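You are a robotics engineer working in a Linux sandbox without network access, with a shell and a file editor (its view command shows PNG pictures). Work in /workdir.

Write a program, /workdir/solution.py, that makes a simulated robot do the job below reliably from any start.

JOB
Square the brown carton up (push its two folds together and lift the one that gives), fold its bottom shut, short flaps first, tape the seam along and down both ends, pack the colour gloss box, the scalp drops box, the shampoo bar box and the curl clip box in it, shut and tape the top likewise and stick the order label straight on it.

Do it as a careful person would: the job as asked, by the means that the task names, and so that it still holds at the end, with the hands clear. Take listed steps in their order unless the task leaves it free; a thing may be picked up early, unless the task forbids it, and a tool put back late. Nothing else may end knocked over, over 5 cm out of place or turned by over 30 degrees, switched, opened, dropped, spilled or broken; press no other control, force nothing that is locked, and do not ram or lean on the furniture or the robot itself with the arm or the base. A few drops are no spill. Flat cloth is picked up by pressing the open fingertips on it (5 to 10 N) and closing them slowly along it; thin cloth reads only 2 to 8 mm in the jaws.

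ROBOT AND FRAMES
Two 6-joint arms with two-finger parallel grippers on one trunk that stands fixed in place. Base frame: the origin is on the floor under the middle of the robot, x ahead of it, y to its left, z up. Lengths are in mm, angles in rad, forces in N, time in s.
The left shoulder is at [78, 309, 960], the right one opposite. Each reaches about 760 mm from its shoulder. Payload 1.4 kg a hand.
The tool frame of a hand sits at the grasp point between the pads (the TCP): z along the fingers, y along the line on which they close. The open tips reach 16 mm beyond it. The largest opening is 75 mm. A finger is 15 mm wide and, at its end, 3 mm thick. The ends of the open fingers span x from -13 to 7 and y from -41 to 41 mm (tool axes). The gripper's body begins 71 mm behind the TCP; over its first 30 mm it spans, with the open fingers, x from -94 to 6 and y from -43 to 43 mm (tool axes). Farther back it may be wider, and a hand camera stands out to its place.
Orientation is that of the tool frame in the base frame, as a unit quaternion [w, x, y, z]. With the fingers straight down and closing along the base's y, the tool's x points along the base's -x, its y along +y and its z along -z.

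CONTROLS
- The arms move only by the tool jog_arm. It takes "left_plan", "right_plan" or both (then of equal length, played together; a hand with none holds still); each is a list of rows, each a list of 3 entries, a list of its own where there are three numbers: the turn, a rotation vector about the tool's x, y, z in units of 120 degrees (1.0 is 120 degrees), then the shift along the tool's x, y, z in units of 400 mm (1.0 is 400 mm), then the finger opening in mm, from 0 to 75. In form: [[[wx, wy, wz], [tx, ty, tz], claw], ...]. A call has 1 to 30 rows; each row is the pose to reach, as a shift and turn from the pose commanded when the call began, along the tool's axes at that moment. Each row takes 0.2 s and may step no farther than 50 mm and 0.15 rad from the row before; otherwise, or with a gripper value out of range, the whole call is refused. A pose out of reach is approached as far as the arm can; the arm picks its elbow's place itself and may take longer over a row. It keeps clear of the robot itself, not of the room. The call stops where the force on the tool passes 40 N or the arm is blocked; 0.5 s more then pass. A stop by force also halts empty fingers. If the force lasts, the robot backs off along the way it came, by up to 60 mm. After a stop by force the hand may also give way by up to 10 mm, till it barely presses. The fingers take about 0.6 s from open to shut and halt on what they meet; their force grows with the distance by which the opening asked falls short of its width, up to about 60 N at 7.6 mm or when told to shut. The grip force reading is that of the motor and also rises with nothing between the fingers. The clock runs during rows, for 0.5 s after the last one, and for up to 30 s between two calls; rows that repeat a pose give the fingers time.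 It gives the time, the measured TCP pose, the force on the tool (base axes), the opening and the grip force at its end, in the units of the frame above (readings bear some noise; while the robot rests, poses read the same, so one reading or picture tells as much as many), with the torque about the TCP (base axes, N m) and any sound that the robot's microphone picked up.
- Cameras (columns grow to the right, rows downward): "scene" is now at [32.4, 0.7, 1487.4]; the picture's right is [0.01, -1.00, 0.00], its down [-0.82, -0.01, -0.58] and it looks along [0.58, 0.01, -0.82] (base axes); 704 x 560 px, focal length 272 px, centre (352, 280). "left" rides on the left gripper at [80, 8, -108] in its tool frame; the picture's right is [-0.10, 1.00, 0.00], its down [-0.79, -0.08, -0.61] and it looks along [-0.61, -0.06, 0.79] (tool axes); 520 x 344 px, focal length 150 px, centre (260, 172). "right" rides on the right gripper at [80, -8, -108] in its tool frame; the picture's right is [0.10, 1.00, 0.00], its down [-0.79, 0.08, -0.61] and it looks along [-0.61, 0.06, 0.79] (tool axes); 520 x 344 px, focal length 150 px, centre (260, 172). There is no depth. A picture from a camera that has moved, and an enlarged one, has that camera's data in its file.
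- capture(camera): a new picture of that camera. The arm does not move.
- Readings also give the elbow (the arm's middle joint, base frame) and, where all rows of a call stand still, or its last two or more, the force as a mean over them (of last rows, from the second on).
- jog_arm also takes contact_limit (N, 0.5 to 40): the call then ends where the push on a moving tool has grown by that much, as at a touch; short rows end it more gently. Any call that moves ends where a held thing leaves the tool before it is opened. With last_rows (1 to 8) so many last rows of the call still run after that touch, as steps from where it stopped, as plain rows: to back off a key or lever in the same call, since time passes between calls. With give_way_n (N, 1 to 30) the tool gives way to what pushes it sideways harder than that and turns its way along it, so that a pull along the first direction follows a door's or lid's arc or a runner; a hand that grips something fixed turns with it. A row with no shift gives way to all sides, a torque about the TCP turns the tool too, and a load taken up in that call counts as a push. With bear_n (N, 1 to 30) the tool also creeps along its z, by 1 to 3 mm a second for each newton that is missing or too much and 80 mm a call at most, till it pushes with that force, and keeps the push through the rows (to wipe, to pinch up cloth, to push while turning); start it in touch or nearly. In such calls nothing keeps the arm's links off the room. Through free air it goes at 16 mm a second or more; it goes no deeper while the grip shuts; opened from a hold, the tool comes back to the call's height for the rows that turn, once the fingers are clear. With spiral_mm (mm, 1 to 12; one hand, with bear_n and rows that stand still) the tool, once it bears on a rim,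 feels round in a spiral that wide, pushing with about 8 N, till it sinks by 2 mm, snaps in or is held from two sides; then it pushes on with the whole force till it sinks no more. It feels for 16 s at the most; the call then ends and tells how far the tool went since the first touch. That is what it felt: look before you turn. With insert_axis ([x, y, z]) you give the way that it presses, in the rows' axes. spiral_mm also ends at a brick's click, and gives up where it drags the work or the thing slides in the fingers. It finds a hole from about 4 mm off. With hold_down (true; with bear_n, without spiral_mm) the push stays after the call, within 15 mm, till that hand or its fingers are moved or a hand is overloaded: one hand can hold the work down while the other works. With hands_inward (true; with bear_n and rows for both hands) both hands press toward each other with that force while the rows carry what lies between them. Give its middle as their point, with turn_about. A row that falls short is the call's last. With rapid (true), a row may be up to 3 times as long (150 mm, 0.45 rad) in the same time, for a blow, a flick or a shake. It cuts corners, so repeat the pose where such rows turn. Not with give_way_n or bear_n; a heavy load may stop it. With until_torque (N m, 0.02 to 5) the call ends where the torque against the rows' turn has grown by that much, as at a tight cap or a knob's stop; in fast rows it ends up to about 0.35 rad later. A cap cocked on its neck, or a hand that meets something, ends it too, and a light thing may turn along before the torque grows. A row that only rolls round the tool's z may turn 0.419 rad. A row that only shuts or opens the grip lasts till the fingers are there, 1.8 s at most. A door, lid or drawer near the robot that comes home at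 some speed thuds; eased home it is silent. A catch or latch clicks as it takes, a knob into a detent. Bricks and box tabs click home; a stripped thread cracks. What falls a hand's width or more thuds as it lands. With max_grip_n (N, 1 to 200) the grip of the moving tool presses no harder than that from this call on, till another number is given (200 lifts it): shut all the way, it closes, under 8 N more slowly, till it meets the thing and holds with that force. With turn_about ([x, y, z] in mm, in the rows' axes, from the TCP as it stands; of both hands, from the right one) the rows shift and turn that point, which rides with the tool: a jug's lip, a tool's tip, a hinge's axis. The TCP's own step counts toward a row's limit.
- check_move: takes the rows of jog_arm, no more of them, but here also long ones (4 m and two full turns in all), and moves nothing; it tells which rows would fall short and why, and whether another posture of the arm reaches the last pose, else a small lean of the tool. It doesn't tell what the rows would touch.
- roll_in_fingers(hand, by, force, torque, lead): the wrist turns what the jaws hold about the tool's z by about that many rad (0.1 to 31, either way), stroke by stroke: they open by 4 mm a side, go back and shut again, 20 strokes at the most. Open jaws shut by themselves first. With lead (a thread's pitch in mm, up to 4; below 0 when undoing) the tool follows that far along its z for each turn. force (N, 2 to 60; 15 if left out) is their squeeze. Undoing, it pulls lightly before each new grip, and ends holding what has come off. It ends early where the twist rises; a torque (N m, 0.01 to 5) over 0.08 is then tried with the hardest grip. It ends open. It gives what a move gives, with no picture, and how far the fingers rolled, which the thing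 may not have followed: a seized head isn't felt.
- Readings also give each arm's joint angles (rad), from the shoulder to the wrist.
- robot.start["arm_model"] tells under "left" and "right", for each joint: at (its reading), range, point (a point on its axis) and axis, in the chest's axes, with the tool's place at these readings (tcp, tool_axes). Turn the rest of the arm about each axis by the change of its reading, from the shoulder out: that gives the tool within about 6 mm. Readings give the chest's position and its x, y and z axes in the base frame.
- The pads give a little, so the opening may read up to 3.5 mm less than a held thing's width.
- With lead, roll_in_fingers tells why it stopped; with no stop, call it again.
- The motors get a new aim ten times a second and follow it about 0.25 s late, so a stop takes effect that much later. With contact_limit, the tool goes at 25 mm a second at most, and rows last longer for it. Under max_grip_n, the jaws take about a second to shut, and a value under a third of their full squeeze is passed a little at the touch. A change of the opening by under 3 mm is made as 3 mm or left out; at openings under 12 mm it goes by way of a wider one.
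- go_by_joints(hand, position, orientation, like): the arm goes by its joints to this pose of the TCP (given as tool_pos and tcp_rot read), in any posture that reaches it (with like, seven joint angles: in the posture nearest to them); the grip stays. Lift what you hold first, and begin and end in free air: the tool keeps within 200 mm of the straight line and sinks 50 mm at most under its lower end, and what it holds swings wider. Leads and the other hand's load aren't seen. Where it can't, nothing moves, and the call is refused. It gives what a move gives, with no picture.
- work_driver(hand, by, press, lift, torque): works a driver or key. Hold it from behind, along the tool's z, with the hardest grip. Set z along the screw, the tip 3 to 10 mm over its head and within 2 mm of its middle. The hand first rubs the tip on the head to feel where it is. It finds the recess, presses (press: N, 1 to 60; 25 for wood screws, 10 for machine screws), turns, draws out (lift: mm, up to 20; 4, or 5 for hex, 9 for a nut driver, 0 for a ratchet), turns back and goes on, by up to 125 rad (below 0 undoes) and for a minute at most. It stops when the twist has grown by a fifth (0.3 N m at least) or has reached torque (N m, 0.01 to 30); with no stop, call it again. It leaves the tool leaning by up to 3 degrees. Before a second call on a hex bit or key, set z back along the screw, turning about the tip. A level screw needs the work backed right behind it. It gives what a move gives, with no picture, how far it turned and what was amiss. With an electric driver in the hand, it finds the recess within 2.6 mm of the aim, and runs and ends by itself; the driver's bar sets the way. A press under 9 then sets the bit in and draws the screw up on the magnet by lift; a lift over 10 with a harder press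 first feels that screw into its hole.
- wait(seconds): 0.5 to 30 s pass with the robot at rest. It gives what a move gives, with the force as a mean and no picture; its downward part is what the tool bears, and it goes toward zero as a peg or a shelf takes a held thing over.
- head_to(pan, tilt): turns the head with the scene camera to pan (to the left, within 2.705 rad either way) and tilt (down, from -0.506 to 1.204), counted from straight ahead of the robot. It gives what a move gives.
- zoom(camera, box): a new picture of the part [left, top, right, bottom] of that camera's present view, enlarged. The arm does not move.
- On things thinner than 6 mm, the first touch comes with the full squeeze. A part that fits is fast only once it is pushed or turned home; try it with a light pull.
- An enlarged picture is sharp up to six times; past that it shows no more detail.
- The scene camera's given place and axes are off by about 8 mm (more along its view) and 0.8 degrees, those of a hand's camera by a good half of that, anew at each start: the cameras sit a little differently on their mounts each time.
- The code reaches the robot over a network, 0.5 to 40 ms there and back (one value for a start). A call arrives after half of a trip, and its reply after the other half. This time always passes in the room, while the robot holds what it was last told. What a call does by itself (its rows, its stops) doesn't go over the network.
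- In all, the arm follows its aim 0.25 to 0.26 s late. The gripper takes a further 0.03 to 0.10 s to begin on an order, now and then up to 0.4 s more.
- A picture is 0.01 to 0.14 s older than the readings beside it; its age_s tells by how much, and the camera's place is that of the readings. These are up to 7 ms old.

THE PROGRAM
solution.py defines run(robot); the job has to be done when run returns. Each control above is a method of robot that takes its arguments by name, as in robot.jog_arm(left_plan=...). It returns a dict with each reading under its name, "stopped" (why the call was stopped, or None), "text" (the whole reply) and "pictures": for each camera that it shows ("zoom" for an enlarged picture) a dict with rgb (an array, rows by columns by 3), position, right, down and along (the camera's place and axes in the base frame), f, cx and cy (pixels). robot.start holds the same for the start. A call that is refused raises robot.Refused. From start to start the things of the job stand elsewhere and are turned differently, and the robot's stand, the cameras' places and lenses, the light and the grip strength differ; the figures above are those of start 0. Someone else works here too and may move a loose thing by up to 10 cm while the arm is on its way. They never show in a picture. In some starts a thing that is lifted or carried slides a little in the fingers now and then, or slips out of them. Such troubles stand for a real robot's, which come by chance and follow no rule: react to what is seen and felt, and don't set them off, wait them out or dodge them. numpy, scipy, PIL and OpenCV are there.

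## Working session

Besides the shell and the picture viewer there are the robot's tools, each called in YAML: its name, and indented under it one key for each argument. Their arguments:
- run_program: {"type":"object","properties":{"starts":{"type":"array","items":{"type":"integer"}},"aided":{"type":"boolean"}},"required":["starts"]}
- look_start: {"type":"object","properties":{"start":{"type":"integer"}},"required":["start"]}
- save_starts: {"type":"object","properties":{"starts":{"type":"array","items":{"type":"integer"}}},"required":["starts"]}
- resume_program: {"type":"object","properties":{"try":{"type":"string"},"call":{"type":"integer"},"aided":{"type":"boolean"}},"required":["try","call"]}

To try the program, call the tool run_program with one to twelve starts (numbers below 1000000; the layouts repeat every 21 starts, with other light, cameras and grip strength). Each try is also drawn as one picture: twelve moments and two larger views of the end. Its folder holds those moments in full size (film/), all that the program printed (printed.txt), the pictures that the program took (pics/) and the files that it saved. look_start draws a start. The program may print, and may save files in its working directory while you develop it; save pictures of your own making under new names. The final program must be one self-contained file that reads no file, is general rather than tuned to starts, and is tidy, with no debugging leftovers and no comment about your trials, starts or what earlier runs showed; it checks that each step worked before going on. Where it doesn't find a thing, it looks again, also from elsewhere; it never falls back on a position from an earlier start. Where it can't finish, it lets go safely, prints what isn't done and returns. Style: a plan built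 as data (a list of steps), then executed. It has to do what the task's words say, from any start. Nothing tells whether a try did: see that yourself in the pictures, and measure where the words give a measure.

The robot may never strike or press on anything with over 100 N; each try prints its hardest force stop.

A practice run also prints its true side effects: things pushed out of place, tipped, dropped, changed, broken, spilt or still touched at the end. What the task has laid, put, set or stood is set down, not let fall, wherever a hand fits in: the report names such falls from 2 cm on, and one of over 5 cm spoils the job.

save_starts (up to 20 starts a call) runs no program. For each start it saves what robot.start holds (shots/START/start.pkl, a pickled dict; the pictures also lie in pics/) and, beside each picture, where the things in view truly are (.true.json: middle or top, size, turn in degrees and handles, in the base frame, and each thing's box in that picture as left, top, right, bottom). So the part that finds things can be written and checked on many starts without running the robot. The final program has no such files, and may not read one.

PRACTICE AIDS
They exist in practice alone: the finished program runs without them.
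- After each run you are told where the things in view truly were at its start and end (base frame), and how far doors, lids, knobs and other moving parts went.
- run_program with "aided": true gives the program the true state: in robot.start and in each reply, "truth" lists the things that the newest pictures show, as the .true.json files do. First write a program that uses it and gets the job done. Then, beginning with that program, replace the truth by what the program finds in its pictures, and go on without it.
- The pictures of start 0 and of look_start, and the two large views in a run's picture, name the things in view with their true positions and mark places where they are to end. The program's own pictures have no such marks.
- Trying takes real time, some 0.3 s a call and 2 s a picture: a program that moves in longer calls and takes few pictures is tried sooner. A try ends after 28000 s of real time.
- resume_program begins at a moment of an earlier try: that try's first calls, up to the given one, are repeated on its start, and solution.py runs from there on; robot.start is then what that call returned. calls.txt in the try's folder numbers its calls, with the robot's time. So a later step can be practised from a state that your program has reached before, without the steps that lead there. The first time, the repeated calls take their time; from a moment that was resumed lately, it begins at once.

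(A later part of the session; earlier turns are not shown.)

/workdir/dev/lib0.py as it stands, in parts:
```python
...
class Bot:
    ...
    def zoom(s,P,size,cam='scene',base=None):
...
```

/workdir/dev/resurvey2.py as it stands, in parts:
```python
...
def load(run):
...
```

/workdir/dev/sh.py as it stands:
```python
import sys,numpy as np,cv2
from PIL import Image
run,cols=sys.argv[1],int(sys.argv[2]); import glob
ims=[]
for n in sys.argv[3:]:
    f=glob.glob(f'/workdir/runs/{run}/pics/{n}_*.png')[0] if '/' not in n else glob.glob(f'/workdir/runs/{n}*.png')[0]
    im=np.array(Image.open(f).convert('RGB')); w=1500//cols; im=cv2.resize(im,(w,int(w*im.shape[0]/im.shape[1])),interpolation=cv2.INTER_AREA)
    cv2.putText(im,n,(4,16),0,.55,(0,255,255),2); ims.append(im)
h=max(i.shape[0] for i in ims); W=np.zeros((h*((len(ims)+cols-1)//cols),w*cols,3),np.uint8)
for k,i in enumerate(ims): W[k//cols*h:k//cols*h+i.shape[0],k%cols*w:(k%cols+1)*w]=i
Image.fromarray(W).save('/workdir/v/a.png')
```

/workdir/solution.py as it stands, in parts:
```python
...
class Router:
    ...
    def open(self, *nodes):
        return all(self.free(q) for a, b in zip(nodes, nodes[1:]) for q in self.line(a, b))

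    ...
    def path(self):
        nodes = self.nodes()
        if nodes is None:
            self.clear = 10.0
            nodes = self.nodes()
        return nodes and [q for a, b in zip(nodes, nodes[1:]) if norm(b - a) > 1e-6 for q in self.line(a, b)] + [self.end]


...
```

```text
truly, at the start (base frame, mm): brown carton middle [463.0, -290.0, 742.0], turned -99.0 degrees; colour gloss box middle [403.0, 154.0, 758.0], turned 67.0 degrees; brown carton inside top [422.0, -283.0, 818.0], turned -99.0 degrees; scalp drops box middle [380.0, 30.0, 758.0], turned -87.0 degrees; shampoo bar box middle [424.0, -55.0, 755.0], turned -167.0 degrees; curl clip box middle [517.0, 58.0, 752.0], turned -87.0 degrees; order label middle [606.0, -13.0, 815.0], turned -84.0 degrees; brown carton left bottom flap middle [387.0, -242.0, 748.0], turned to 0.0 degrees (shut 90.0, open 0.0); brown carton front bottom flap middle [378.0, -276.0, 742.0], turned to 0.0 degrees (shut 90.0, open 0.0); brown carton left wall middle [469.0, -255.0, 748.0], turned to 2.0 degrees (shut 90.0, open 0.0); brown carton back bottom flap middle [354.0, -424.0, 751.0], turned to 0.0 degrees (shut 90.0, open 0.0); brown carton back wall middle [439.0, -438.0, 751.0], turned to 178.0 degrees (shut 90.0, open 0.0); brown carton left top flap middle [550.0, -268.0, 748.0], turned to 0.0 degrees (shut 90.0, open 0.0); brown carton front top flap middle [548.0, -303.0, 742.0], turned to 0.0 degrees (shut 90.0, open 0.0); brown carton back top flap middle [524.0, -451.0, 751.0], turned to 0.0 degrees (shut 90.0, open 0.0); label feeder middle [632.0, -10.0, 777.0], turned -84.0 degrees
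truly, at the end (base frame, mm): brown carton middle [455.0, -91.0, 790.0], turned -38.0 degrees; scalp drops box middle [389.0, -102.0, 765.0], turned 52.0 degrees; shampoo bar box middle [339.0, -145.0, 798.0], turned 53.0 degrees; curl clip box middle [383.0, -89.0, 796.0], turned 49.0 degrees; order label middle [428.0, -128.0, 840.0], turned -128.0 degrees; red tape gun middle [579.0, -620.0, 769.0], turned 4.0 degrees; brown carton right wall middle [498.0, -222.0, 790.0], turned to 87.5 degrees (shut 90.0, open 0.0); brown carton right top flap middle [467.0, -200.0, 833.0], turned to 91.8 degrees (shut 90.0, open 0.0)
truly, parts that move: brown carton left bottom flap turns from 90 (shut) to 0 (open) degrees: 0 at the start, -0.1 to 156.6 on the way, 89.7 at the end; brown carton front bottom flap turns from 90 (shut) to 0 (open) degrees: 0 at the start, -0.2 to 90.3 on the way, 90 at the end; brown carton left wall turns from 90 (shut) to 0 (open) degrees: 2 at the start, 2 to 135 on the way, 87.5 at the end; brown carton back bottom flap turns from 90 (shut) to 0 (open) degrees: 0 at the start, -9.4 to 90.4 on the way, 90 at the end; brown carton back wall turns from 90 (shut) to 0 (open) degrees: 178 at the start, 45 to 178 on the way, 92.5 at the end; brown carton left top flap turns from 90 (shut) to 0 (open) degrees: 0 at the start, -1.4 to 105.3 on the way, 89.9 at the end; brown carton front top flap turns from 90 (shut) to 0 (open) degrees: 0 at the start, -1 to 90.5 on the way, 90.2 at the end; brown carton back top flap turns from 90 (shut) to 0 (open) degrees: 0 at the start, -1.5 to 90.3 on the way, 90.1 at the end
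The carton is packed, taped and labelled.

start 137: the program ran to its end; ended at 2755 s after 1431 calls; force stops 1, the hardest at 40 N; side effects: none; picture: runs/119_start137/film.png
truly, at the start (base frame, mm): colour gloss box middle [488.0, 174.0, 758.0], turned -136.0 degrees; brown carton inside top [398.0, -195.0, 818.0], turned -90.0 degrees; scalp drops box middle [355.0, 45.0, 758.0], turned -90.0 degrees; shampoo bar box middle [340.0, -27.0, 755.0], turned -90.0 degrees; curl clip box middle [450.0, -51.0, 752.0], turned 84.0 degrees; order label middle [590.0, 30.0, 815.0], turned -90.0 degrees; brown carton back bottom flap middle [354.0, -345.0, 751.0], turned to 0.0 degrees (shut 90.0, open 0.0); brown carton front bottom flap middle [354.0, -195.0, 742.0], turned to 0.0 degrees (shut 90.0, open 0.0); brown carton left bottom flap middle [358.0, -160.0, 748.0], turned to 0.0 degrees (shut 90.0, open 0.0); brown carton back wall middle [440.0, -345.0, 751.0], turned to 178.0 degrees (shut 90.0, open 0.0); brown carton left wall middle [440.0, -160.0, 748.0], turned to 2.0 degrees (shut 90.0, open 0.0); brown carton back top flap middle [526.0, -345.0, 751.0], turned to 0.0 degrees (shut 90.0, open 0.0); brown carton front top flap middle [526.0, -195.0, 742.0], turned to 0.0 degrees (shut 90.0, open 0.0); brown carton left top flap middle [522.0, -160.0, 748.0], turned to 0.0 degrees (shut 90.0, open 0.0); label feeder middle [616.0, 30.0, 777.0], turned -90.0 degrees; red tape gun middle [464.0, -586.0, 769.0], turned 10.0 degrees
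truly, at the end (base frame, mm): brown carton middle [478.0, -87.0, 790.0], turned -33.0 degrees; colour gloss box middle [395.0, -157.0, 765.0], turned 58.0 degrees; brown carton inside top [436.0, -151.0, 748.0], turned -33.0 degrees; scalp drops box middle [416.0, -106.0, 765.0], turned 55.0 degrees; shampoo bar box middle [368.0, -146.0, 798.0], turned 55.0 degrees; curl clip box middle [414.0, -99.0, 796.0], turned -124.0 degrees; order label middle [454.0, -125.0, 840.0], turned -124.0 degrees; red tape gun middle [455.0, -579.0, 769.0], turned 8.0 degrees
truly, parts that move: brown carton back bottom flap turns from 90 (shut) to 0 (open) degrees: 0 at the start, -9.6 to 90.4 on the way, 90 at the end; brown carton front bottom flap turns from 90 (shut) to 0 (open) degrees: 0 at the start, -1.5 to 90.4 on the way, 90 at the end; brown carton left bottom flap turns from 90 (shut) to 0 (open) degrees: 0 at the start, -0.4 to 156.2 on the way, 89.7 at the end; brown carton back wall turns from 90 (shut) to 0 (open) degrees: 178 at the start, 45 to 178 on the way, 92.6 at the end; brown carton left wall turns from 90 (shut) to 0 (open) degrees: 2 at the start, 2 to 135 on the way, 87.4 at the end; brown carton back top flap turns from 90 (shut) to 0 (open) degrees: 0 at the start, -3.3 to 90.3 on the way, 90.2 at the end; brown carton front top flap turns from 90 (shut) to 0 (open) degrees: 0 at the start, -1 to 90.3 on the way, 90.2 at the end; brown carton left top flap turns from 90 (shut) to 0 (open) degrees: 0 at the start, -7.7 to 105.3 on the way, 89.9 at the end
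make room for the carton: a hand has run into something or lost its hold
The carton is packed, taped and labelled.

start 138: the program ran to its end; ended at 2615 s after 1327 calls; force stops 0; side effects: none; picture: runs/119_start138/film.png
truly, at the start (base frame, mm): brown carton middle [440.0, -145.0, 742.0], turned -90.0 degrees; colour gloss box middle [359.0, 245.0, 758.0], turned 14.0 degrees; brown carton inside top [398.0, -145.0, 818.0], turned -90.0 degrees; scalp drops box middle [491.0, 96.0, 758.0], turned 84.0 degrees; shampoo bar box middle [310.0, 81.0, 755.0], turned -53.0 degrees; curl clip box middle [533.0, 201.0, 752.0], turned -28.0 degrees; order label middle [590.0, 80.0, 815.0], turned -90.0 degrees; brown carton left bottom flap middle [358.0, -110.0, 748.0], turned to 0.0 degrees (shut 90.0, open 0.0); brown carton front bottom flap middle [354.0, -145.0, 742.0], turned to 0.0 degrees (shut 90.0, open 0.0); brown carton left wall middle [440.0, -110.0, 748.0], turned to 2.0 degrees (shut 90.0, open 0.0); brown carton back bottom flap middle [354.0, -295.0, 751.0], turned to 0.0 degrees (shut 90.0, open 0.0); brown carton back wall middle [440.0, -295.0, 751.0], turned to 178.0 degrees (shut 90.0, open 0.0); brown carton left top flap middle [522.0, -110.0, 748.0], turned to 0.0 degrees (shut 90.0, open 0.0); brown carton front top flap middle [526.0, -145.0, 742.0], turned to 0.0 degrees (shut 90.0, open 0.0); brown carton back top flap middle [526.0, -295.0, 751.0], turned to 0.0 degrees (shut 90.0, open 0.0); label feeder middle [616.0, 80.0, 777.0], turned -90.0 degrees
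truly, at the end (base frame, mm): brown carton middle [508.0, -108.0, 790.0], turned -68.0 degrees; scalp drops box middle [446.0, -87.0, 765.0], turned -160.0 degrees; shampoo bar box middle [382.0, -101.0, 798.0], turned -159.0 degrees; curl clip box middle [445.0, -72.0, 796.0], turned 20.0 degrees; order label middle [470.0, -132.0, 840.0], turned -158.0 degrees; red tape gun middle [455.0, -535.0, 769.0], turned 10.0 degrees; brown carton right wall middle [480.0, -243.0, 790.0], turned to 87.4 degrees (shut 90.0, open 0.0); brown carton right top flap middle [464.0, -208.0, 834.0], turned to 89.9 degrees (shut 90.0, open 0.0); brown carton back wall middle [368.0, -171.0, 790.0], turned to 92.6 degrees (shut 90.0, open 0.0); brown carton back top flap middle [404.0, -157.0, 838.0], turned to 90.2 degrees (shut 90.0, open 0.0); brown carton back bottom flap middle [404.0, -157.0, 742.0], turned to 90.0 degrees (shut 90.0, open 0.0); brown carton front top flap middle [473.0, -122.0, 838.0], turned to 90.2 degrees (shut 90.0, open 0.0)
truly, parts that move: brown carton left bottom flap turns from 90 (shut) to 0 (open) degrees: 0 at the start, 0 to 152.4 on the way, 89.7 at the end; brown carton front bottom flap turns from 90 (shut) to 0 (open) degrees: 0 at the start, 0 to 90.4 on the way, 90 at the end; brown carton left wall turns from 90 (shut) to 0 (open) degrees: 2 at the start, 2 to 135 on the way, 87.4 at the end; brown carton back bottom flap turns from 90 (shut) to 0 (open) degrees: 0 at the start, -9.3 to 90.3 on the way, 90 at the end; brown carton back wall turns from 90 (shut) to 0 (open) degrees: 178 at the start, 45 to 178 on the way, 92.6 at the end; brown carton left top flap turns from 90 (shut) to 0 (open) degrees: 0 at the start, -1.4 to 105.2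 on the way, 89.9 at the end; brown carton front top flap turns from 90 (shut) to 0 (open) degrees: 0 at the start, -0.5 to 90.3 on the way, 90.2 at the end; brown carton back top flap turns from 90 (shut) to 0 (open) degrees: 0 at the start, -2.5 to 90.3 on the way, 90.2 at the end
The carton is packed, taped and labelled.

start 139: the program ran to its end; ended at 2611 s after 1321 calls; force stops 1, the hardest at 40 N; side effects: none; picture: runs/119_start139/film.png
truly, at the start (base frame, mm): brown carton middle [407.0, -234.0, 742.0], turned -82.0 degrees; colour gloss box middle [367.0, 145.0, 758.0], turned -4.0 degrees; brown carton inside top [366.0, -239.0, 818.0], turned -82.0 degrees; scalp drops box middle [380.0, -33.0, 758.0], turned -180.0 degrees; shampoo bar box middle [517.0, -25.0, 755.0], turned -154.0 degrees; curl clip box middle [515.0, 82.0, 752.0], turned -145.0 degrees; order label middle [606.0, 40.0, 815.0], turned -92.0 degrees; brown carton left bottom flap middle [321.0, -210.0, 748.0], turned to 0.0 degrees (shut 90.0, open 0.0); brown carton front bottom flap middle [322.0, -245.0, 742.0], turned to 0.0 degrees (shut 90.0, open 0.0); brown carton left wall middle [403.0, -199.0, 748.0], turned to 2.0 degrees (shut 90.0, open 0.0); brown carton back bottom flap middle [342.0, -394.0, 751.0], turned to 0.0 degrees (shut 90.0, open 0.0); brown carton left top flap middle [485.0, -188.0, 748.0], turned to 0.0 degrees (shut 90.0, open 0.0); brown carton back wall middle [427.0, -382.0, 751.0], turned to 178.0 degrees (shut 90.0, open 0.0); brown carton front top flap middle [493.0, -222.0, 742.0], turned to 0.0 degrees (shut 90.0, open 0.0); brown carton back top flap middle [513.0, -371.0, 751.0], turned to 0.0 degrees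 (shut 90.0, open 0.0)
truly, at the end (base frame, mm): brown carton middle [501.0, -117.0, 790.0], turned -68.0 degrees; colour gloss box middle [387.0, -130.0, 765.0], turned -153.0 degrees; brown carton inside top [430.0, -146.0, 748.0], turned -68.0 degrees; scalp drops box middle [435.0, -98.0, 765.0], turned 23.0 degrees; shampoo bar box middle [375.0, -111.0, 798.0], turned 23.0 degrees; curl clip box middle [437.0, -86.0, 796.0], turned 23.0 degrees; order label middle [462.0, -136.0, 840.0], turned -158.0 degrees; red tape gun middle [441.0, -636.0, 769.0], turned -10.0 degrees
truly, parts that move: brown carton left bottom flap turns from 90 (shut) to 0 (open) degrees: 0 at the start, 0 to 152 on the way, 89.7 at the end; brown carton front bottom flap turns from 90 (shut) to 0 (open) degrees: 0 at the start, 0 to 90.4 on the way, 90 at the end; brown carton left wall turns from 90 (shut) to 0 (open) degrees: 2 at the start, 2 to 135 on the way, 87.4 at the end; brown carton back bottom flap turns from 90 (shut) to 0 (open) degrees: 0 at the start, -8 to 90.3 on the way, 90 at the end; brown carton left top flap turns from 90 (shut) to 0 (open) degrees: 0 at the start, -0.8 to 105.2 on the way, 89.9 at the end; brown carton back wall turns from 90 (shut) to 0 (open) degrees: 178 at the start, 45 to 178 on the way, 92.6 at the end; brown carton front top flap turns from 90 (shut) to 0 (open) degrees: 0 at the start, -1.4 to 90.5 on the way, 90.3 at the end; brown carton back top flap turns from 90 (shut) to 0 (open) degrees: 0 at the start, -2.6 to 90.4 on the way, 90.2 at the end
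make room for the carton: the shampoo bar box is no longer where it was
The carton is packed, taped and labelled.

start 140: the program ran to its end; ended at 1691 s after 854 calls; force stops 0; side effects: none; picture: runs/119_start140/film.png
truly, at the start (base frame, mm): brown carton middle [527.0, -153.0, 742.0], turned -84.0 degrees; colour gloss box middle [578.0, 162.0, 758.0], turned -60.0 degrees; brown carton inside top [485.0, -158.0, 818.0], turned -84.0 degrees; scalp drops box middle [428.0, 216.0, 758.0], turned -29.0 degrees; shampoo bar box middle [444.0, 47.0, 755.0], turned -62.0 degrees; curl clip box middle [621.0, 45.0, 752.0], turned -40.0 degrees; order label middle [718.0, 123.0, 815.0], turned -94.0 degrees; brown carton left bottom flap middle [441.0, -127.0, 748.0], turned to 0.0 degrees (shut 90.0, open 0.0); brown carton front bottom flap middle [441.0, -162.0, 742.0], turned to 0.0 degrees (shut 90.0, open 0.0); brown carton left wall middle [523.0, -118.0, 748.0], turned to 2.0 degrees (shut 90.0, open 0.0); brown carton back bottom flap middle [457.0, -311.0, 751.0], turned to 0.0 degrees (shut 90.0, open 0.0); brown carton back wall middle [542.0, -302.0, 751.0], turned to 178.0 degrees (shut 90.0, open 0.0); brown carton left top flap middle [605.0, -110.0, 748.0], turned to 0.0 degrees (shut 90.0, open 0.0)
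truly, at the end (base frame, mm): brown carton middle [431.0, -106.0, 867.0], turned 113.0 degrees; colour gloss box middle [578.0, 162.0, 758.0], turned -60.0 degrees; brown carton inside top [357.0, -136.0, 903.0], turned 113.0 degrees; scalp drops box middle [428.0, 216.0, 758.0], turned -29.0 degrees; shampoo bar box middle [491.0, 317.0, 755.0], turned -88.0 degrees; curl clip box middle [587.0, 337.0, 752.0], turned -107.0 degrees; order label middle [718.0, 123.0, 815.0], turned -94.0 degrees; brown carton left wall middle [404.0, -236.0, 865.0], turned to 87.5 degrees (shut 90.0, open 0.0); brown carton left bottom flap middle [386.0, -200.0, 906.0], turned to 93.3 degrees (shut 90.0, open 0.0); brown carton back wall middle [288.0, -161.0, 855.0], turned to 92.5 degrees (shut 90.0, open 0.0); brown carton back bottom flap middle [319.0, -146.0, 906.0], turned to 90.3 degrees (shut 90.0, open 0.0); red tape gun middle [536.0, -534.0, 769.0], turned 39.0 degrees; brown carton left top flap middle [410.0, -236.0, 783.0], turned to 0.2 degrees (shut 90.0, open 0.0)
truly, parts that move: brown carton left bottom flap turns from 90 (shut) to 0 (open) degrees: 0 at the start, -0.1 to 156 on the way, 93.3 at the end; brown carton front bottom flap turns from 90 (shut) to 0 (open) degrees: 0 at the start, -1.7 to 90.4 on the way, 90.3 at the end; brown carton left wall turns from 90 (shut) to 0 (open) degrees: 2 at the start, 2 to 135 on the way, 87.5 at the end; brown carton back bottom flap turns from 90 (shut) to 0 (open) degrees: 0 at the start, -9.3 to 90.4 on the way, 90.3 at the end; brown carton back wall turns from 90 (shut) to 0 (open) degrees: 178 at the start, 45 to 178 on the way, 92.5 at the end; brown carton left top flap turns from 90 (shut) to 0 (open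) degrees: 0 at the start, 0 to 0.2 on the way, 0.2 at the end; brown carton front top flap turns from 90 (shut) to 0 (open) degrees: 0 at the start, -1.8 to 1.7 on the way, 0.4 at the end; brown carton back top flap turns from 90 (shut) to 0 (open) degrees: 0 at the start, -1.9 to 3.3 on the way, -0.1 at the end
turn the carton upright: the carton is not as it should be
turn the carton upright: the carton is not as it should be
turn the carton upright: the carton is not as it should be
turn the carton upright: the carton is not as it should be
turn the carton upright: the carton is not as it should be
turn the carton upright: the carton is not as it should be
Not done: turn the carton upright; pack the colour gloss box; pack the scalp drops box; pack the shampoo bar box; pack the curl clip box; fold the top's short flaps; fold the top's long flaps; tape the top over one end; tape the top over the other end; lay the label on the carton; press the label down; put the tape gun back.

start 141: the program ran to its end; ended at 2546 s after 1300 calls; force stops 0; side effects: none; picture: runs/119_start141/film.png
truly, at the start (base frame, mm): colour gloss box middle [411.0, 255.0, 758.0], turned 97.0 degrees; brown carton inside top [458.0, -169.0, 818.0], turned -114.0 degrees; scalp drops box middle [482.0, 127.0, 758.0], turned 47.0 degrees; shampoo bar box middle [388.0, 4.0, 755.0], turned -159.0 degrees; curl clip box middle [517.0, 7.0, 752.0], turned -109.0 degrees; order label middle [659.0, 53.0, 815.0], turned -68.0 degrees; brown carton back bottom flap middle [356.0, -287.0, 751.0], turned to 0.0 degrees (shut 90.0, open 0.0); brown carton front bottom flap middle [418.0, -151.0, 742.0], turned to 0.0 degrees (shut 90.0, open 0.0); brown carton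 right bottom flap middle [345.0, -321.0, 744.0], turned to -0.0 degrees (shut 90.0, open 0.0); brown carton left bottom flap middle [436.0, -120.0, 748.0], turned to 0.0 degrees (shut 90.0, open 0.0); brown carton back wall middle [434.0, -323.0, 751.0], turned to 178.0 degrees (shut 90.0, open 0.0); brown carton left wall middle [511.0, -154.0, 748.0], turned to 2.0 degrees (shut 90.0, open 0.0); brown carton back top flap middle [513.0, -359.0, 751.0], turned to 0.0 degrees (shut 90.0, open 0.0); brown carton front top flap middle [575.0, -222.0, 742.0], turned to 0.0 degrees (shut 90.0, open 0.0); brown carton left top flap middle [586.0, -189.0, 748.0], turned to 0.0 degrees (shut 90.0, open 0.0); label feeder middle [683.0, 63.0, 777.0], turned -68.0 degrees
truly, at the end (base frame, mm): brown carton middle [469.0, -86.0, 790.0], turned -32.0 degrees; scalp drops box middle [404.0, -105.0, 765.0], turned -124.0 degrees; shampoo bar box middle [360.0, -154.0, 798.0], turned 57.0 degrees; curl clip box middle [398.0, -97.0, 796.0], turned 57.0 degrees; order label middle [456.0, -126.0, 840.0], turned -122.0 degrees; red tape gun middle [530.0, -562.0, 769.0], turned 1.0 degrees; brown carton right wall middle [526.0, -212.0, 790.0], turned to 87.5 degrees (shut 90.0, open 0.0); brown carton back wall middle [393.0, -220.0, 790.0], turned to 92.5 degrees (shut 90.0, open 0.0); brown carton right top flap middle [493.0, -193.0, 831.0], turned to 95.4 degrees (shut 90.0, open 0.0); brown carton back top flap middle [413.0, -187.0, 838.0], turned to 90.2 degrees (shut 90.0, open 0.0); carton leaflet middle [837.0, -295.0, 873.0], turned -90.0 degrees
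truly, parts that move: brown carton back bottom flap turns from 90 (shut) to 0 (open) degrees: 0 at the start, -8.4 to 90.3 on the way, 90 at the end; brown carton front bottom flap turns from 90 (shut) to 0 (open) degrees: 0 at the start, -0.5 to 90.4 on the way, 90 at the end; brown carton right bottom flap turns from 90 (shut) to 0 (open) degrees: -0 at the start, -0 to 145.9 on the way, 89.7 at the end; brown carton left bottom flap turns from 90 (shut) to 0 (open) degrees: 0 at the start, 0 to 155.4 on the way, 89.7 at the end; brown carton back wall turns from 90 (shut) to 0 (open) degrees: 178 at the start, 45 to 178 on the way, 92.5 at the end; brown carton left wall turns from 90 (shut) to 0 (open) degrees: 2 at the start, 2 to 135 on the way, 87.5 at the end; brown carton back top flap turns from 90 (shut) to 0 (open) degrees: 0 at the start, -3.8 to 90.3 on the way, 90.2 at the end; brown carton front top flap turns from 90 (shut) to 0 (open) degrees: 0 at the start, -1.3 to 90.5 on the way, 90.2 at the end
The carton is packed, taped and labelled.

start 144: the program ran to its end; ended at 2591 s after 1337 calls; force stops 0; side effects: none; picture: runs/119_start144/film.png
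truly, at the start (base frame, mm): colour gloss box middle [697.0, 190.0, 758.0], turned -93.0 degrees; brown carton inside top [417.0, -155.0, 818.0], turned -88.0 degrees; scalp drops box middle [531.0, 243.0, 758.0], turned -144.0 degrees; shampoo bar box middle [568.0, 28.0, 755.0], turned -152.0 degrees; curl clip box middle [489.0, 149.0, 752.0], turned 90.0 degrees; order label middle [710.0, 61.0, 815.0], turned -98.0 degrees; brown carton left bottom flap middle [375.0, -122.0, 748.0], turned to 0.0 degrees (shut 90.0, open 0.0); brown carton front bottom flap middle [372.0, -157.0, 742.0], turned to 0.0 degrees (shut 90.0, open 0.0); brown carton back bottom flap middle [379.0, -307.0, 751.0], turned to 0.0 degrees (shut 90.0, open 0.0); brown carton left wall middle [457.0, -119.0, 748.0], turned to 2.0 degrees (shut 90.0, open 0.0); brown carton back wall middle [465.0, -303.0, 751.0], turned to 178.0 degrees (shut 90.0, open 0.0); brown carton left top flap middle [540.0, -115.0, 748.0], turned to 0.0 degrees (shut 90.0, open 0.0); brown carton back top flap middle [551.0, -300.0, 751.0], turned to 0.0 degrees (shut 90.0, open 0.0)
truly, at the end (base frame, mm): brown carton middle [523.0, -107.0, 790.0], turned -68.0 degrees; colour gloss box middle [409.0, -126.0, 765.0], turned 23.0 degrees; brown carton inside top [452.0, -136.0, 748.0], turned -68.0 degrees; scalp drops box middle [459.0, -84.0, 765.0], turned 20.0 degrees; shampoo bar box middle [398.0, -98.0, 798.0], turned 21.0 degrees; curl clip box middle [459.0, -79.0, 796.0], turned -160.0 degrees; order label middle [484.0, -134.0, 840.0], turned -158.0 degrees; red tape gun middle [575.0, -482.0, 769.0], turned 12.0 degrees; brown carton right wall middle [495.0, -243.0, 790.0], turned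 to 87.5 degrees (shut 90.0, open 0.0); brown carton right top flap middle [479.0, -208.0, 831.0], turned to 95.2 degrees (shut 90.0, open 0.0); brown carton back top flap middle [418.0, -156.0, 838.0], turned to 90.2 degrees (shut 90.0, open 0.0); brown carton back wall middle [383.0, -171.0, 790.0], turned to 92.5 degrees (shut 90.0, open 0.0); brown carton back bottom flap middle [418.0, -156.0, 742.0], turned to 90.0 degrees (shut 90.0, open 0.0); brown carton front top flap middle [487.0, -121.0, 838.0], turned to 90.3 degrees (shut 90.0, open 0.0); brown carton front bottom flap middle [487.0, -121.0, 742.0], turned to 90.0 degrees (shut 90.0, open 0.0); carton leaflet middle [887.0, -292.0, 873.0], turned -96.0 degrees
truly, parts that move: brown carton left bottom flap turns from 90 (shut) to 0 (open) degrees: 0 at the start, -0.1 to 151.9 on the way, 89.7 at the end; brown carton front bottom flap turns from 90 (shut) to 0 (open) degrees: 0 at the start, -1.4 to 90.4 on the way, 90 at the end; brown carton back bottom flap turns from 90 (shut) to 0 (open) degrees: 0 at the start, -10 to 90.4 on the way, 90 at the end; brown carton left wall turns from 90 (shut) to 0 (open) degrees: 2 at the start, 2 to 135 on the way, 87.5 at the end; brown carton back wall turns from 90 (shut) to 0 (open) degrees: 178 at the start, 45 to 178 on the way, 92.5 at the end; brown carton left top flap turns from 90 (shut) to 0 (open) degrees: 0 at the start, -7.3 to 105.3 on the way, 90 at the end; brown carton back top flap turns from 90 (shut) to 0 (open) degrees: 0 at the start, -1.9 to 90.3 on the way, 90.2 at the end; brown carton front top flap turns from 90 (shut) to 0 (open) degrees: 0 at the start, -1.4 to 90.5 on the way, 90.3 at the end
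pack the scalp drops box: a hand has run into something or lost its hold
The carton is packed, taped and labelled.

start 151: the program ran to its end; ended at 2685 s after 1385 calls; force stops 0; side effects: none; picture: runs/119_start151/film.png
truly, at the start (base frame, mm): brown carton middle [405.0, -169.0, 742.0], turned -85.0 degrees; colour gloss box middle [386.0, 136.0, 758.0], turned -1.0 degrees; brown carton inside top [363.0, -173.0, 818.0], turned -85.0 degrees; scalp drops box middle [468.0, 182.0, 758.0], turned -17.0 degrees; shampoo bar box middle [321.0, 13.0, 755.0], turned 166.0 degrees; curl clip box middle [482.0, 10.0, 752.0], turned -38.0 degrees; order label middle [587.0, 136.0, 815.0], turned -80.0 degrees; brown carton front bottom flap middle [319.0, -177.0, 742.0], turned to 0.0 degrees (shut 90.0, open 0.0); brown carton left bottom flap middle [319.0, -141.0, 748.0], turned to 0.0 degrees (shut 90.0, open 0.0); brown carton left wall middle [402.0, -134.0, 748.0], turned to 2.0 degrees (shut 90.0, open 0.0); brown carton back bottom flap middle [332.0, -326.0, 751.0], turned to 0.0 degrees (shut 90.0, open 0.0); brown carton back wall middle [418.0, -318.0, 751.0], turned to 178.0 degrees (shut 90.0, open 0.0); brown carton left top flap middle [484.0, -127.0, 748.0], turned to 0.0 degrees (shut 90.0, open 0.0); brown carton front top flap middle [491.0, -161.0, 742.0], turned to 0.0 degrees (shut 90.0, open 0.0); brown carton back top flap middle [504.0, -311.0, 751.0], turned to 0.0 degrees (shut 90.0, open 0.0); carton leaflet middle [695.0, -249.0, 873.0], turned -95.0 degrees
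truly, at the end (base frame, mm): brown carton middle [508.0, -109.0, 790.0], turned -65.0 degrees; colour gloss box middle [395.0, -123.0, 765.0], turned -155.0 degrees; brown carton inside top [438.0, -141.0, 748.0], turned -65.0 degrees; scalp drops box middle [443.0, -94.0, 765.0], turned 25.0 degrees; shampoo bar box middle [383.0, -109.0, 798.0], turned 24.0 degrees; curl clip box middle [442.0, -81.0, 796.0], turned -155.0 degrees; order label middle [473.0, -132.0, 840.0], turned -156.0 degrees; red tape gun middle [493.0, -570.0, 769.0], turned 5.0 degrees; brown carton right wall middle [487.0, -245.0, 790.0], turned to 87.5 degrees (shut 90.0, open 0.0); brown carton right top flap middle [469.0, -211.0, 832.0], turned to 92.7 degrees (shut 90.0, open 0.0); carton leaflet middle [695.0, -249.0, 873.0], turned -95.0 degrees; brown carton back wall middle [371.0, -179.0, 790.0], turned to 92.5 degrees (shut 90.0, open 0.0); brown carton back top flap middle [406.0, -163.0, 838.0], turned to 90.2 degrees (shut 90.0, open 0.0); brown carton back bottom flap middle [406.0, -163.0, 742.0], turned to 90.0 degrees (shut 90.0, open 0.0)
truly, parts that move: brown carton front bottom flap turns from 90 (shut) to 0 (open) degrees: 0 at the start, 0 to 90.4 on the way, 90 at the end; brown carton left bottom flap turns from 90 (shut) to 0 (open) degrees: 0 at the start, 0 to 157 on the way, 89.7 at the end; brown carton left wall turns from 90 (shut) to 0 (open) degrees: 2 at the start, 2 to 135 on the way, 87.5 at the end; brown carton back bottom flap turns from 90 (shut) to 0 (open) degrees: 0 at the start, -8.3 to 90.3 on the way, 90 at the end; brown carton back wall turns from 90 (shut) to 0 (open) degrees: 178 at the start, 45 to 178 on the way, 92.5 at the end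; brown carton left top flap turns from 90 (shut) to 0 (open) degrees: 0 at the start, -3.3 to 101.3 on the way, 89.9 at the end; brown carton front top flap turns from 90 (shut) to 0 (open) degrees: 0 at the start, -0.1 to 90.5 on the way, 90.2 at the end; brown carton back top flap turns from 90 (shut) to 0 (open) degrees: 0 at the start, -3 to 90.3 on the way, 90.2 at the end
pack the shampoo bar box: the shampoo bar box does not get down to its place
The carton is packed, taped and labelled.

start 153: the program ran to its end; ended at 2612 s after 1341 calls; force stops 0; side effects: none; picture: runs/119_start153/film.png
truly, at the start (base frame, mm): brown carton middle [493.0, -239.0, 742.0], turned -95.0 degrees; colour gloss box middle [466.0, 107.0, 758.0], turned 167.0 degrees; brown carton inside top [451.0, -236.0, 818.0], turned -95.0 degrees; scalp drops box middle [386.0, 150.0, 758.0], turned -171.0 degrees; shampoo bar box middle [567.0, 94.0, 755.0], turned 136.0 degrees; curl clip box middle [550.0, -59.0, 752.0], turned -37.0 degrees; order label middle [712.0, 76.0, 815.0], turned -123.0 degrees; brown carton left bottom flap middle [414.0, -198.0, 748.0], turned to 0.0 degrees (shut 90.0, open 0.0); brown carton front bottom flap middle [407.0, -233.0, 742.0], turned to 0.0 degrees (shut 90.0, open 0.0); brown carton left wall middle [496.0, -204.0, 748.0], turned to 2.0 degrees (shut 90.0, open 0.0); brown carton back bottom flap middle [395.0, -382.0, 751.0], turned to 0.0 degrees (shut 90.0, open 0.0); brown carton back wall middle [481.0, -389.0, 751.0], turned to 178.0 degrees (shut 90.0, open 0.0); brown carton left top flap middle [578.0, -211.0, 748.0], turned to 0.0 degrees (shut 90.0, open 0.0); brown carton back top flap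 middle [567.0, -396.0, 751.0], turned to 0.0 degrees (shut 90.0, open 0.0)
truly, at the end (base frame, mm): brown carton middle [505.0, -109.0, 790.0], turned -74.0 degrees; colour gloss box middle [392.0, -102.0, 765.0], turned 16.0 degrees; brown carton inside top [432.0, -131.0, 748.0], turned -74.0 degrees; scalp drops box middle [446.0, -80.0, 765.0], turned 15.0 degrees; shampoo bar box middle [383.0, -83.0, 798.0], turned -165.0 degrees; curl clip box middle [445.0, -64.0, 796.0], turned 15.0 degrees; order label middle [465.0, -128.0, 840.0], turned -164.0 degrees; red tape gun middle [584.0, -595.0, 769.0], turned 15.0 degrees; brown carton right wall middle [464.0, -241.0, 790.0], turned to 87.4 degrees (shut 90.0, open 0.0); brown carton right top flap middle [452.0, -205.0, 834.0], turned to 90.0 degrees (shut 90.0, open 0.0)
truly, parts that move: brown carton left bottom flap turns from 90 (shut) to 0 (open) degrees: 0 at the start, -0.1 to 154.3 on the way, 89.7 at the end; brown carton front bottom flap turns from 90 (shut) to 0 (open) degrees: 0 at the start, -2.7 to 90.4 on the way, 90 at the end; brown carton left wall turns from 90 (shut) to 0 (open) degrees: 2 at the start, 2 to 135 on the way, 87.4 at the end; brown carton back bottom flap turns from 90 (shut) to 0 (open) degrees: 0 at the start, -9.3 to 90.4 on the way, 90 at the end; brown carton back wall turns from 90 (shut) to 0 (open) degrees: 178 at the start, 45 to 178 on the way, 92.6 at the end; brown carton left top flap turns from 90 (shut) to 0 (open) degrees: 0 at the start, -3.6 to 105.2 on the way, 89.9 at the end; brown carton back top flap turns from 90 (shut) to 0 (open) degrees: 0 at the start, -3.4 to 90.3 on the way, 90.2 at the end; brown carton front top flap turns from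 90 (shut) to 0 (open) degrees: 0 at the start, -1.1 to 90.3 on the way, 90.3 at the end
The carton is packed, taped and labelled.
```

```bash
cd /workdir; cmp solution.py dev/sol_117.py && a=""; for k in 133 134 135 136 137 138 139 141 144 151 153; do f=$(ls runs/119_start$k/pics | grep zoom.png | sort -n | tail -2 | head -1); a="$a 119_start$k/pics/${f%.png}"; done; python3 dev/sh.py x 4 $a; cp v/a.png v/b.png; ls runs/119_start140/pics | grep png | sort -n | tail -42 | tr '\n' ' '; sed -n '/^def measure/,/^def /p' src/60_job.py; sed -n '/^def turn_upright/,/^def /p' src/7*.py | head -40; python3 dev/sh.py 119_start140 4 $(ls runs/119_start140/pics | grep png | sort -n | tail -30 | head -12 | cut -d_ -f1)
```

```text
613_zoom.png 626_zoom.png 643_zoom.png 656_zoom.png 660_zoom.png 667_zoom.png 681_zoom.png 686_right.png 711_right.png 726_zoom.png 727_zoom.png 732_zoom.png 733_zoom.png 737_zoom.png 750_zoom.png 755_zoom.png 756_zoom.png 760_zoom.png 774_zoom.png 779_zoom.png 783_zoom.png 788_zoom.png 798_zoom.png 802_zoom.png 807_zoom.png 812_zoom.png 822_zoom.png 826_zoom.png 830_zoom.png 835_zoom.png 845_zoom.png 849_zoom.png 853_zoom.png 859_zoom.png 869_zoom.png 873_zoom.png 877_zoom.png 882_zoom.png 892_zoom.png 896_zoom.png 900_zoom.png 905_zoom.png def measure(job, *guesses, flaps=(), shear=0.0, movable=tuple(SIDE)):
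    """Look at the carton and note how it stands: as known, or as one of these guesses. These flaps may have moved, and its squareness by about shear.

    The farther a fit is from what is known, the better it has to be; one that reaches into the leaflet is none.
    """
    for picture, reach in glances(job, job.carton.solids(), 600, movable):
        maps, twists = edge_maps(picture), range(-reach // 4, reach // 4 + 1, 4)
        fits = [fit_carton(job, job.carton, picture, flaps, shear)]
        for guess in (job.carton, *guesses):
            shift = sweep(picture, maps, guess.solids(), job.screens("carton"), guess.centre, reach, twists)
            carton, score = fit_carton(job, guess.placed(*place_of(guess) + shift), picture, flaps, shear)
            fits.append((carton, score - norm(shift[:2]) / 4000 - 0.02 * (guess is not job.carton)))
        fits = [(carton, score) for carton, score in fits if score > 0.39 and clearance(carton.solids(), [job.things["leaflet"]]) > -25]
        if fits:
            job.carton = max(fits, key=lambda pair: pair[1])[0]
            return job.carton
    raise Failed("the carton is not as it should be")


def glimpse(job, *guesses, shear):
def turn_upright(job):
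    """Tip the carton over twice, each time from a place with room behind it."""
    for _ in range(4):
        start = measure(job)
        if start.axes[2, 2] > 0.9:
            return
        near = job.top()[0, 0] + 62
        places = [start.placed(x, job.work_spot[1] + dy, nearest_yaw(start, yaw)) for x, dy, yaw in product((max(near, 370), near), (0, -40, 40, -80), (90, 100))]
        options = [(0.1 + 0.01 * k, there) for k, there in enumerate(places)] + [(0, start)]
        there = feasible(best_of(options, lambda there: [tipping(there).plan(job)[1]], 0.6), "tip the carton over")
        bring(job, there.centre[:2], there.yaw, 15)
        before = job.carton
        tipping(before).run(job)
        measure(job, before)
    raise Failed("the carton does not tip over")


# ---------------------------------------------------------------- folding flaps

FACING = dict(zip(WALLS, WALLS[2:] + WALLS[:2]))
SPRINGS_BACK_TO = 0.6


@dataclass
class Touch:
    """Fingertips on the outer face of a flap at some angle, so far from its crease and from its middle; a radius under 0 is on the wall.

    They push so hard, dipping by so much from square to the face, and add this force as a brace; a push under 0 is a gap of so many mm.
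    A firm touch presses the flap on the goods and is not to move it. A padded one is made with one pad of the open jaws,
    which does not slip as the fingers' sides do. A hooked one reaches over the flap and draws it by its edge.
    A diving one leans the hand outward until it has to go down into the carton.
    A straddling one is made with one fingertip on a short flap, while the other is outside the long wall beside it.
    """
    key: tuple
    angle: float
    push: float
    radius: float
    aside: float = 0.0
    firm: bool = False
    dip: float = 0.0
```

View /workdir/v/b.png

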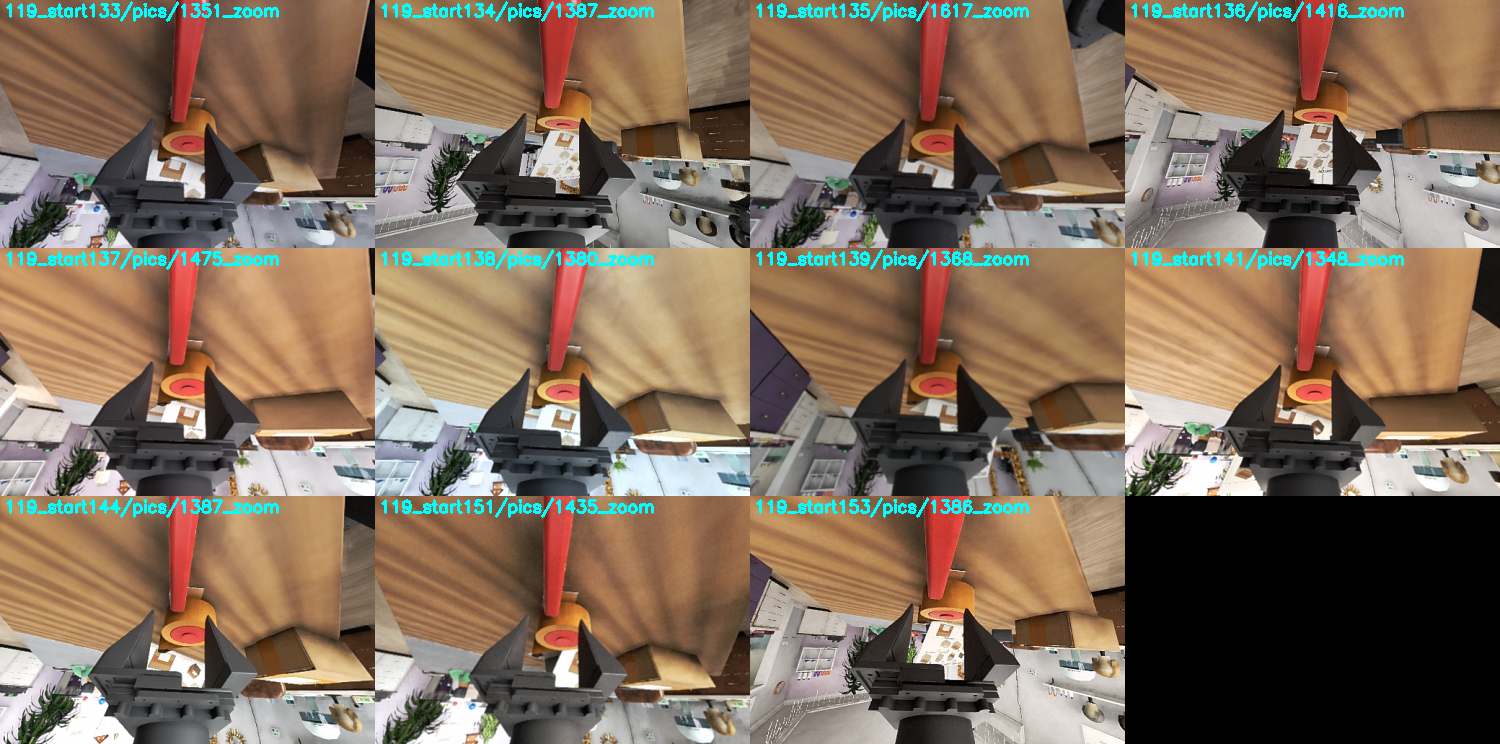

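View /workdir/v/a.png

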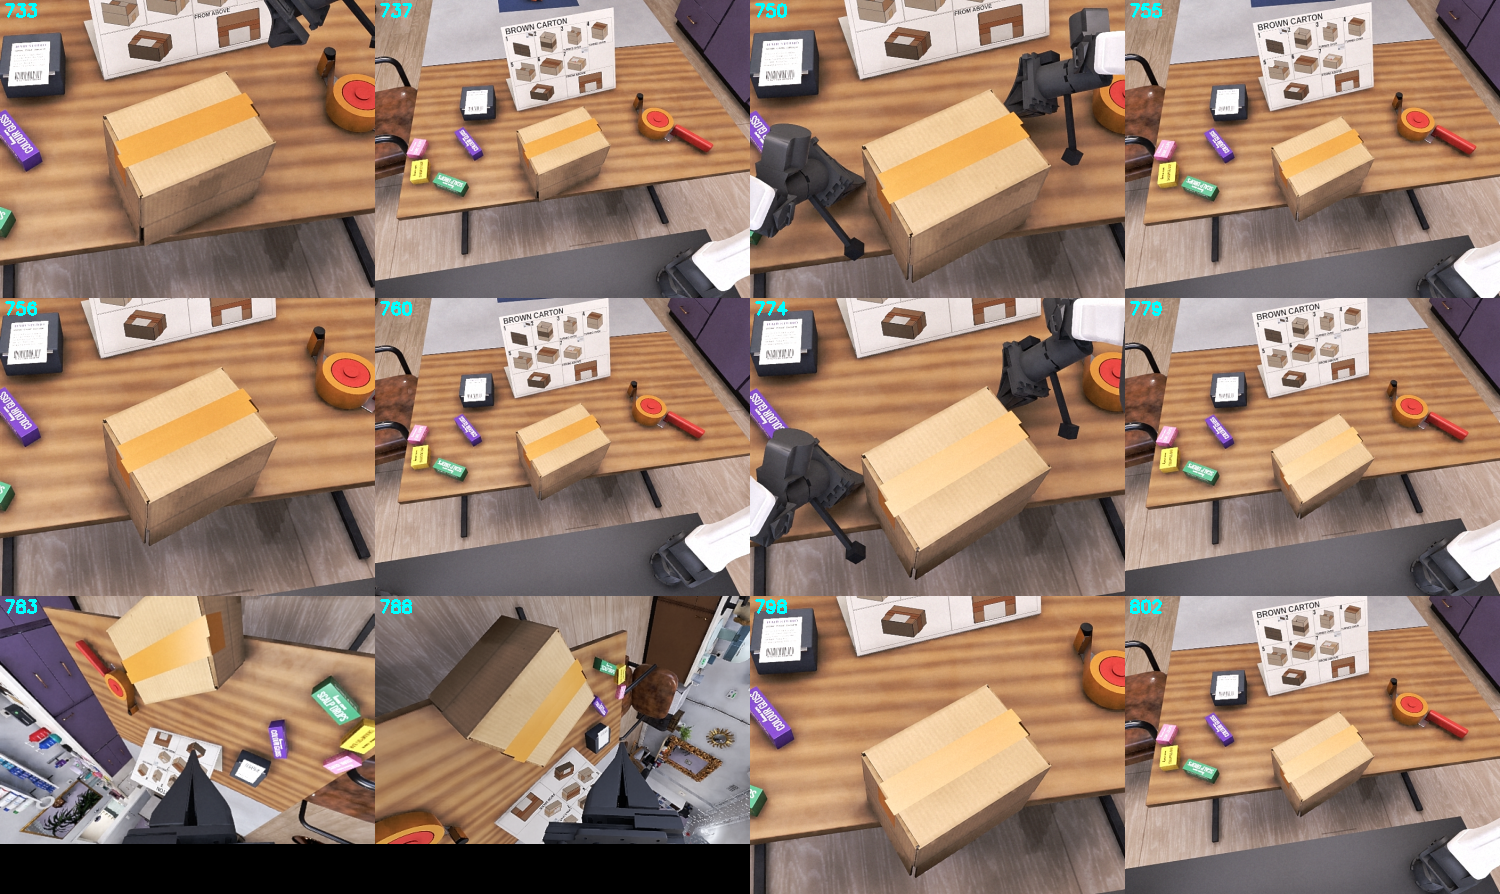

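```bash
cd /workdir && a=$(python3 - <<'E'
import glob,json,os
for k in (133,134,135,136,137,138,139,141,144,151,153):
    fs=sorted(glob.glob(f'/workdir/runs/119_start{k}/pics/*zoom.json'),key=lambda f:int(os.path.basename(f).split('_')[0]))[-9:]
    J=[(f,json.load(open(f))) for f in fs]; J=[(f,j) for f,j in J if j['position'][2]>1400]
    top=max(j['f'] for f,j in J); f=[f for f,j in J if j['f']>0.9*top][-1]
    print(f[len('/workdir/runs/'):-5],end=' ')
E
); python3 dev/sh.py x 4 $a; sed -n 1,32p solution.py; grep -n -i "open(\|start [0-9]\|run [0-9]\|trial\b\|debug\|TODO\|print(" solution.py; grep -c "#" solution.py; cmp solution.py dev/sol_117.py && echo same
```

```text
"""Makes up a flat carton, packs four boxes in it, tapes it shut and labels it.

Lengths are in mm, forces in N, and angles in degrees except those of the joints.
"""
from collections import Counter
from contextlib import suppress
from dataclasses import dataclass, field, replace
from functools import cached_property, lru_cache
from itertools import combinations, product

import cv2
import numpy as np
from scipy import ndimage, sparse
from scipy.spatial.transform import Rotation

# ---------------------------------------------------------------- geometry

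EX, EY, EZ = np.eye(3)
ZERO = np.zeros(3)


class Failed(Exception):
    """A step did not come out as it should."""


class Crowded(Failed):
    """An arm has no room for its move."""


def vec(*values):
    return np.array(values, float)

474:    def open(self, *nodes):
482:        return [q] + [r for r in postures if self.open(q, r)]
485:        if self.open(self.start, self.end):
493:            if self.open(*vias):
499:            if self.free(via) and self.open(a, via, b):
2867:            print(f"{step.what}: {mishap}")
2881:            print("Not done: " + "; ".join(left.what for left in PLAN[k:]) + ".")
2883:    print("The carton is packed, taped and labelled.")
20
same
```

View /workdir/v/a.png

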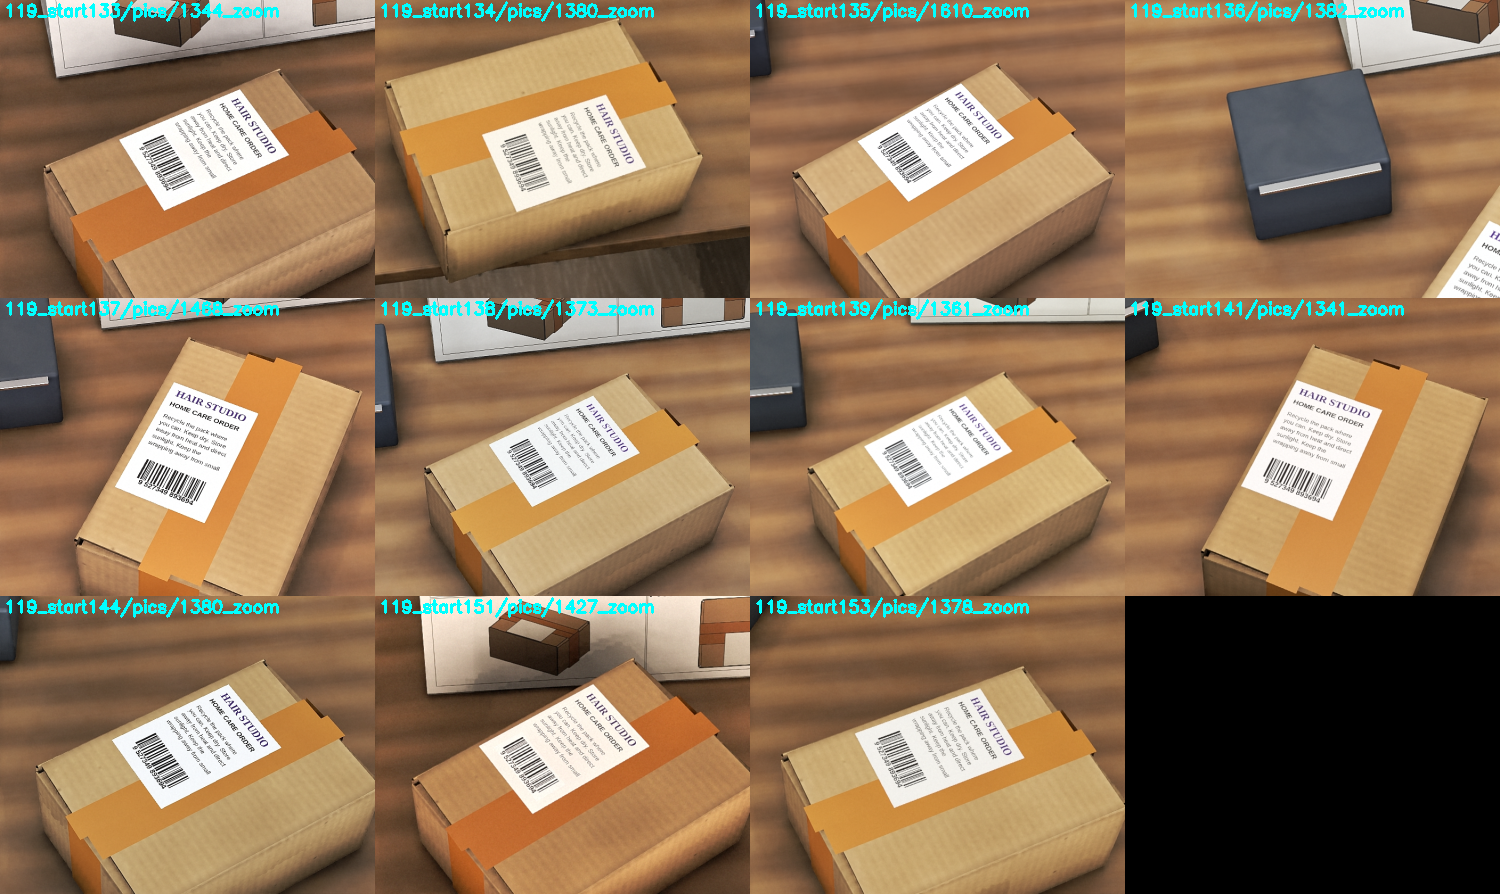

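```bash
cd /workdir && ls runs/119_start136/film | tr '\n' ' '; for k in 133 134 135 136 137 138 139 140 141 144 151 153; do echo "== $k"; grep -i "left the\|thud\|force\|block" runs/119_start$k/calls.txt | cut -c1-170 | head -6; done; head -3 runs/119_start144/calls.txt | cut -c1-200; python3 - <<'E'
import glob,os,cv2,numpy as np,json
rows=[]
def Z(k): return sorted(glob.glob(f'/workdir/runs/119_start{k}/pics/*zoom.png'),key=lambda f:int(os.path.basename(f).split('_')[0]))
for k,lo,hi in ((136,930,1060),(138,900,1030),(141,870,1000),(144,800,930),(137,120,290)):
    fs=[f for f in Z(k) if lo<int(os.path.basename(f).split('_')[0])<hi and json.load(open(f[:-4]+'.json'))['position'][2]>1400]
    fs=[fs[int(i)] for i in np.linspace(0,len(fs)-1,7)]
    if k==136: fs[-1]=[f for f in Z(k) if json.load(open(f[:-4]+'.json'))['position'][2]>1400][-3]
    rows.append(np.hstack([cv2.putText(cv2.resize(cv2.imread(f),(250,199),interpolation=cv2.INTER_AREA),f'{k} '+os.path.basename(f)[:-9],(3,14),0,.5,(255,255,0),2) for f in fs]))
cv2.imwrite('/workdir/v/a.png',np.vstack(rows))
E
```

```text
00_0s.png 01_45s.png 02_127s.png 03_230s.png 04_362s.png 05_580s.png 06_910s.png 07_1126s.png 08_1404s.png 09_1728s.png 10_2363s.png 11_2711s.png == 133
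== 134
== 135
== 136
== 137
== 138
== 139
== 140
== 141
== 144
== 151
== 153
1 4.4 s jog_arm
2 5.1 s go_by_joints
3 5.8 s go_by_joints
```

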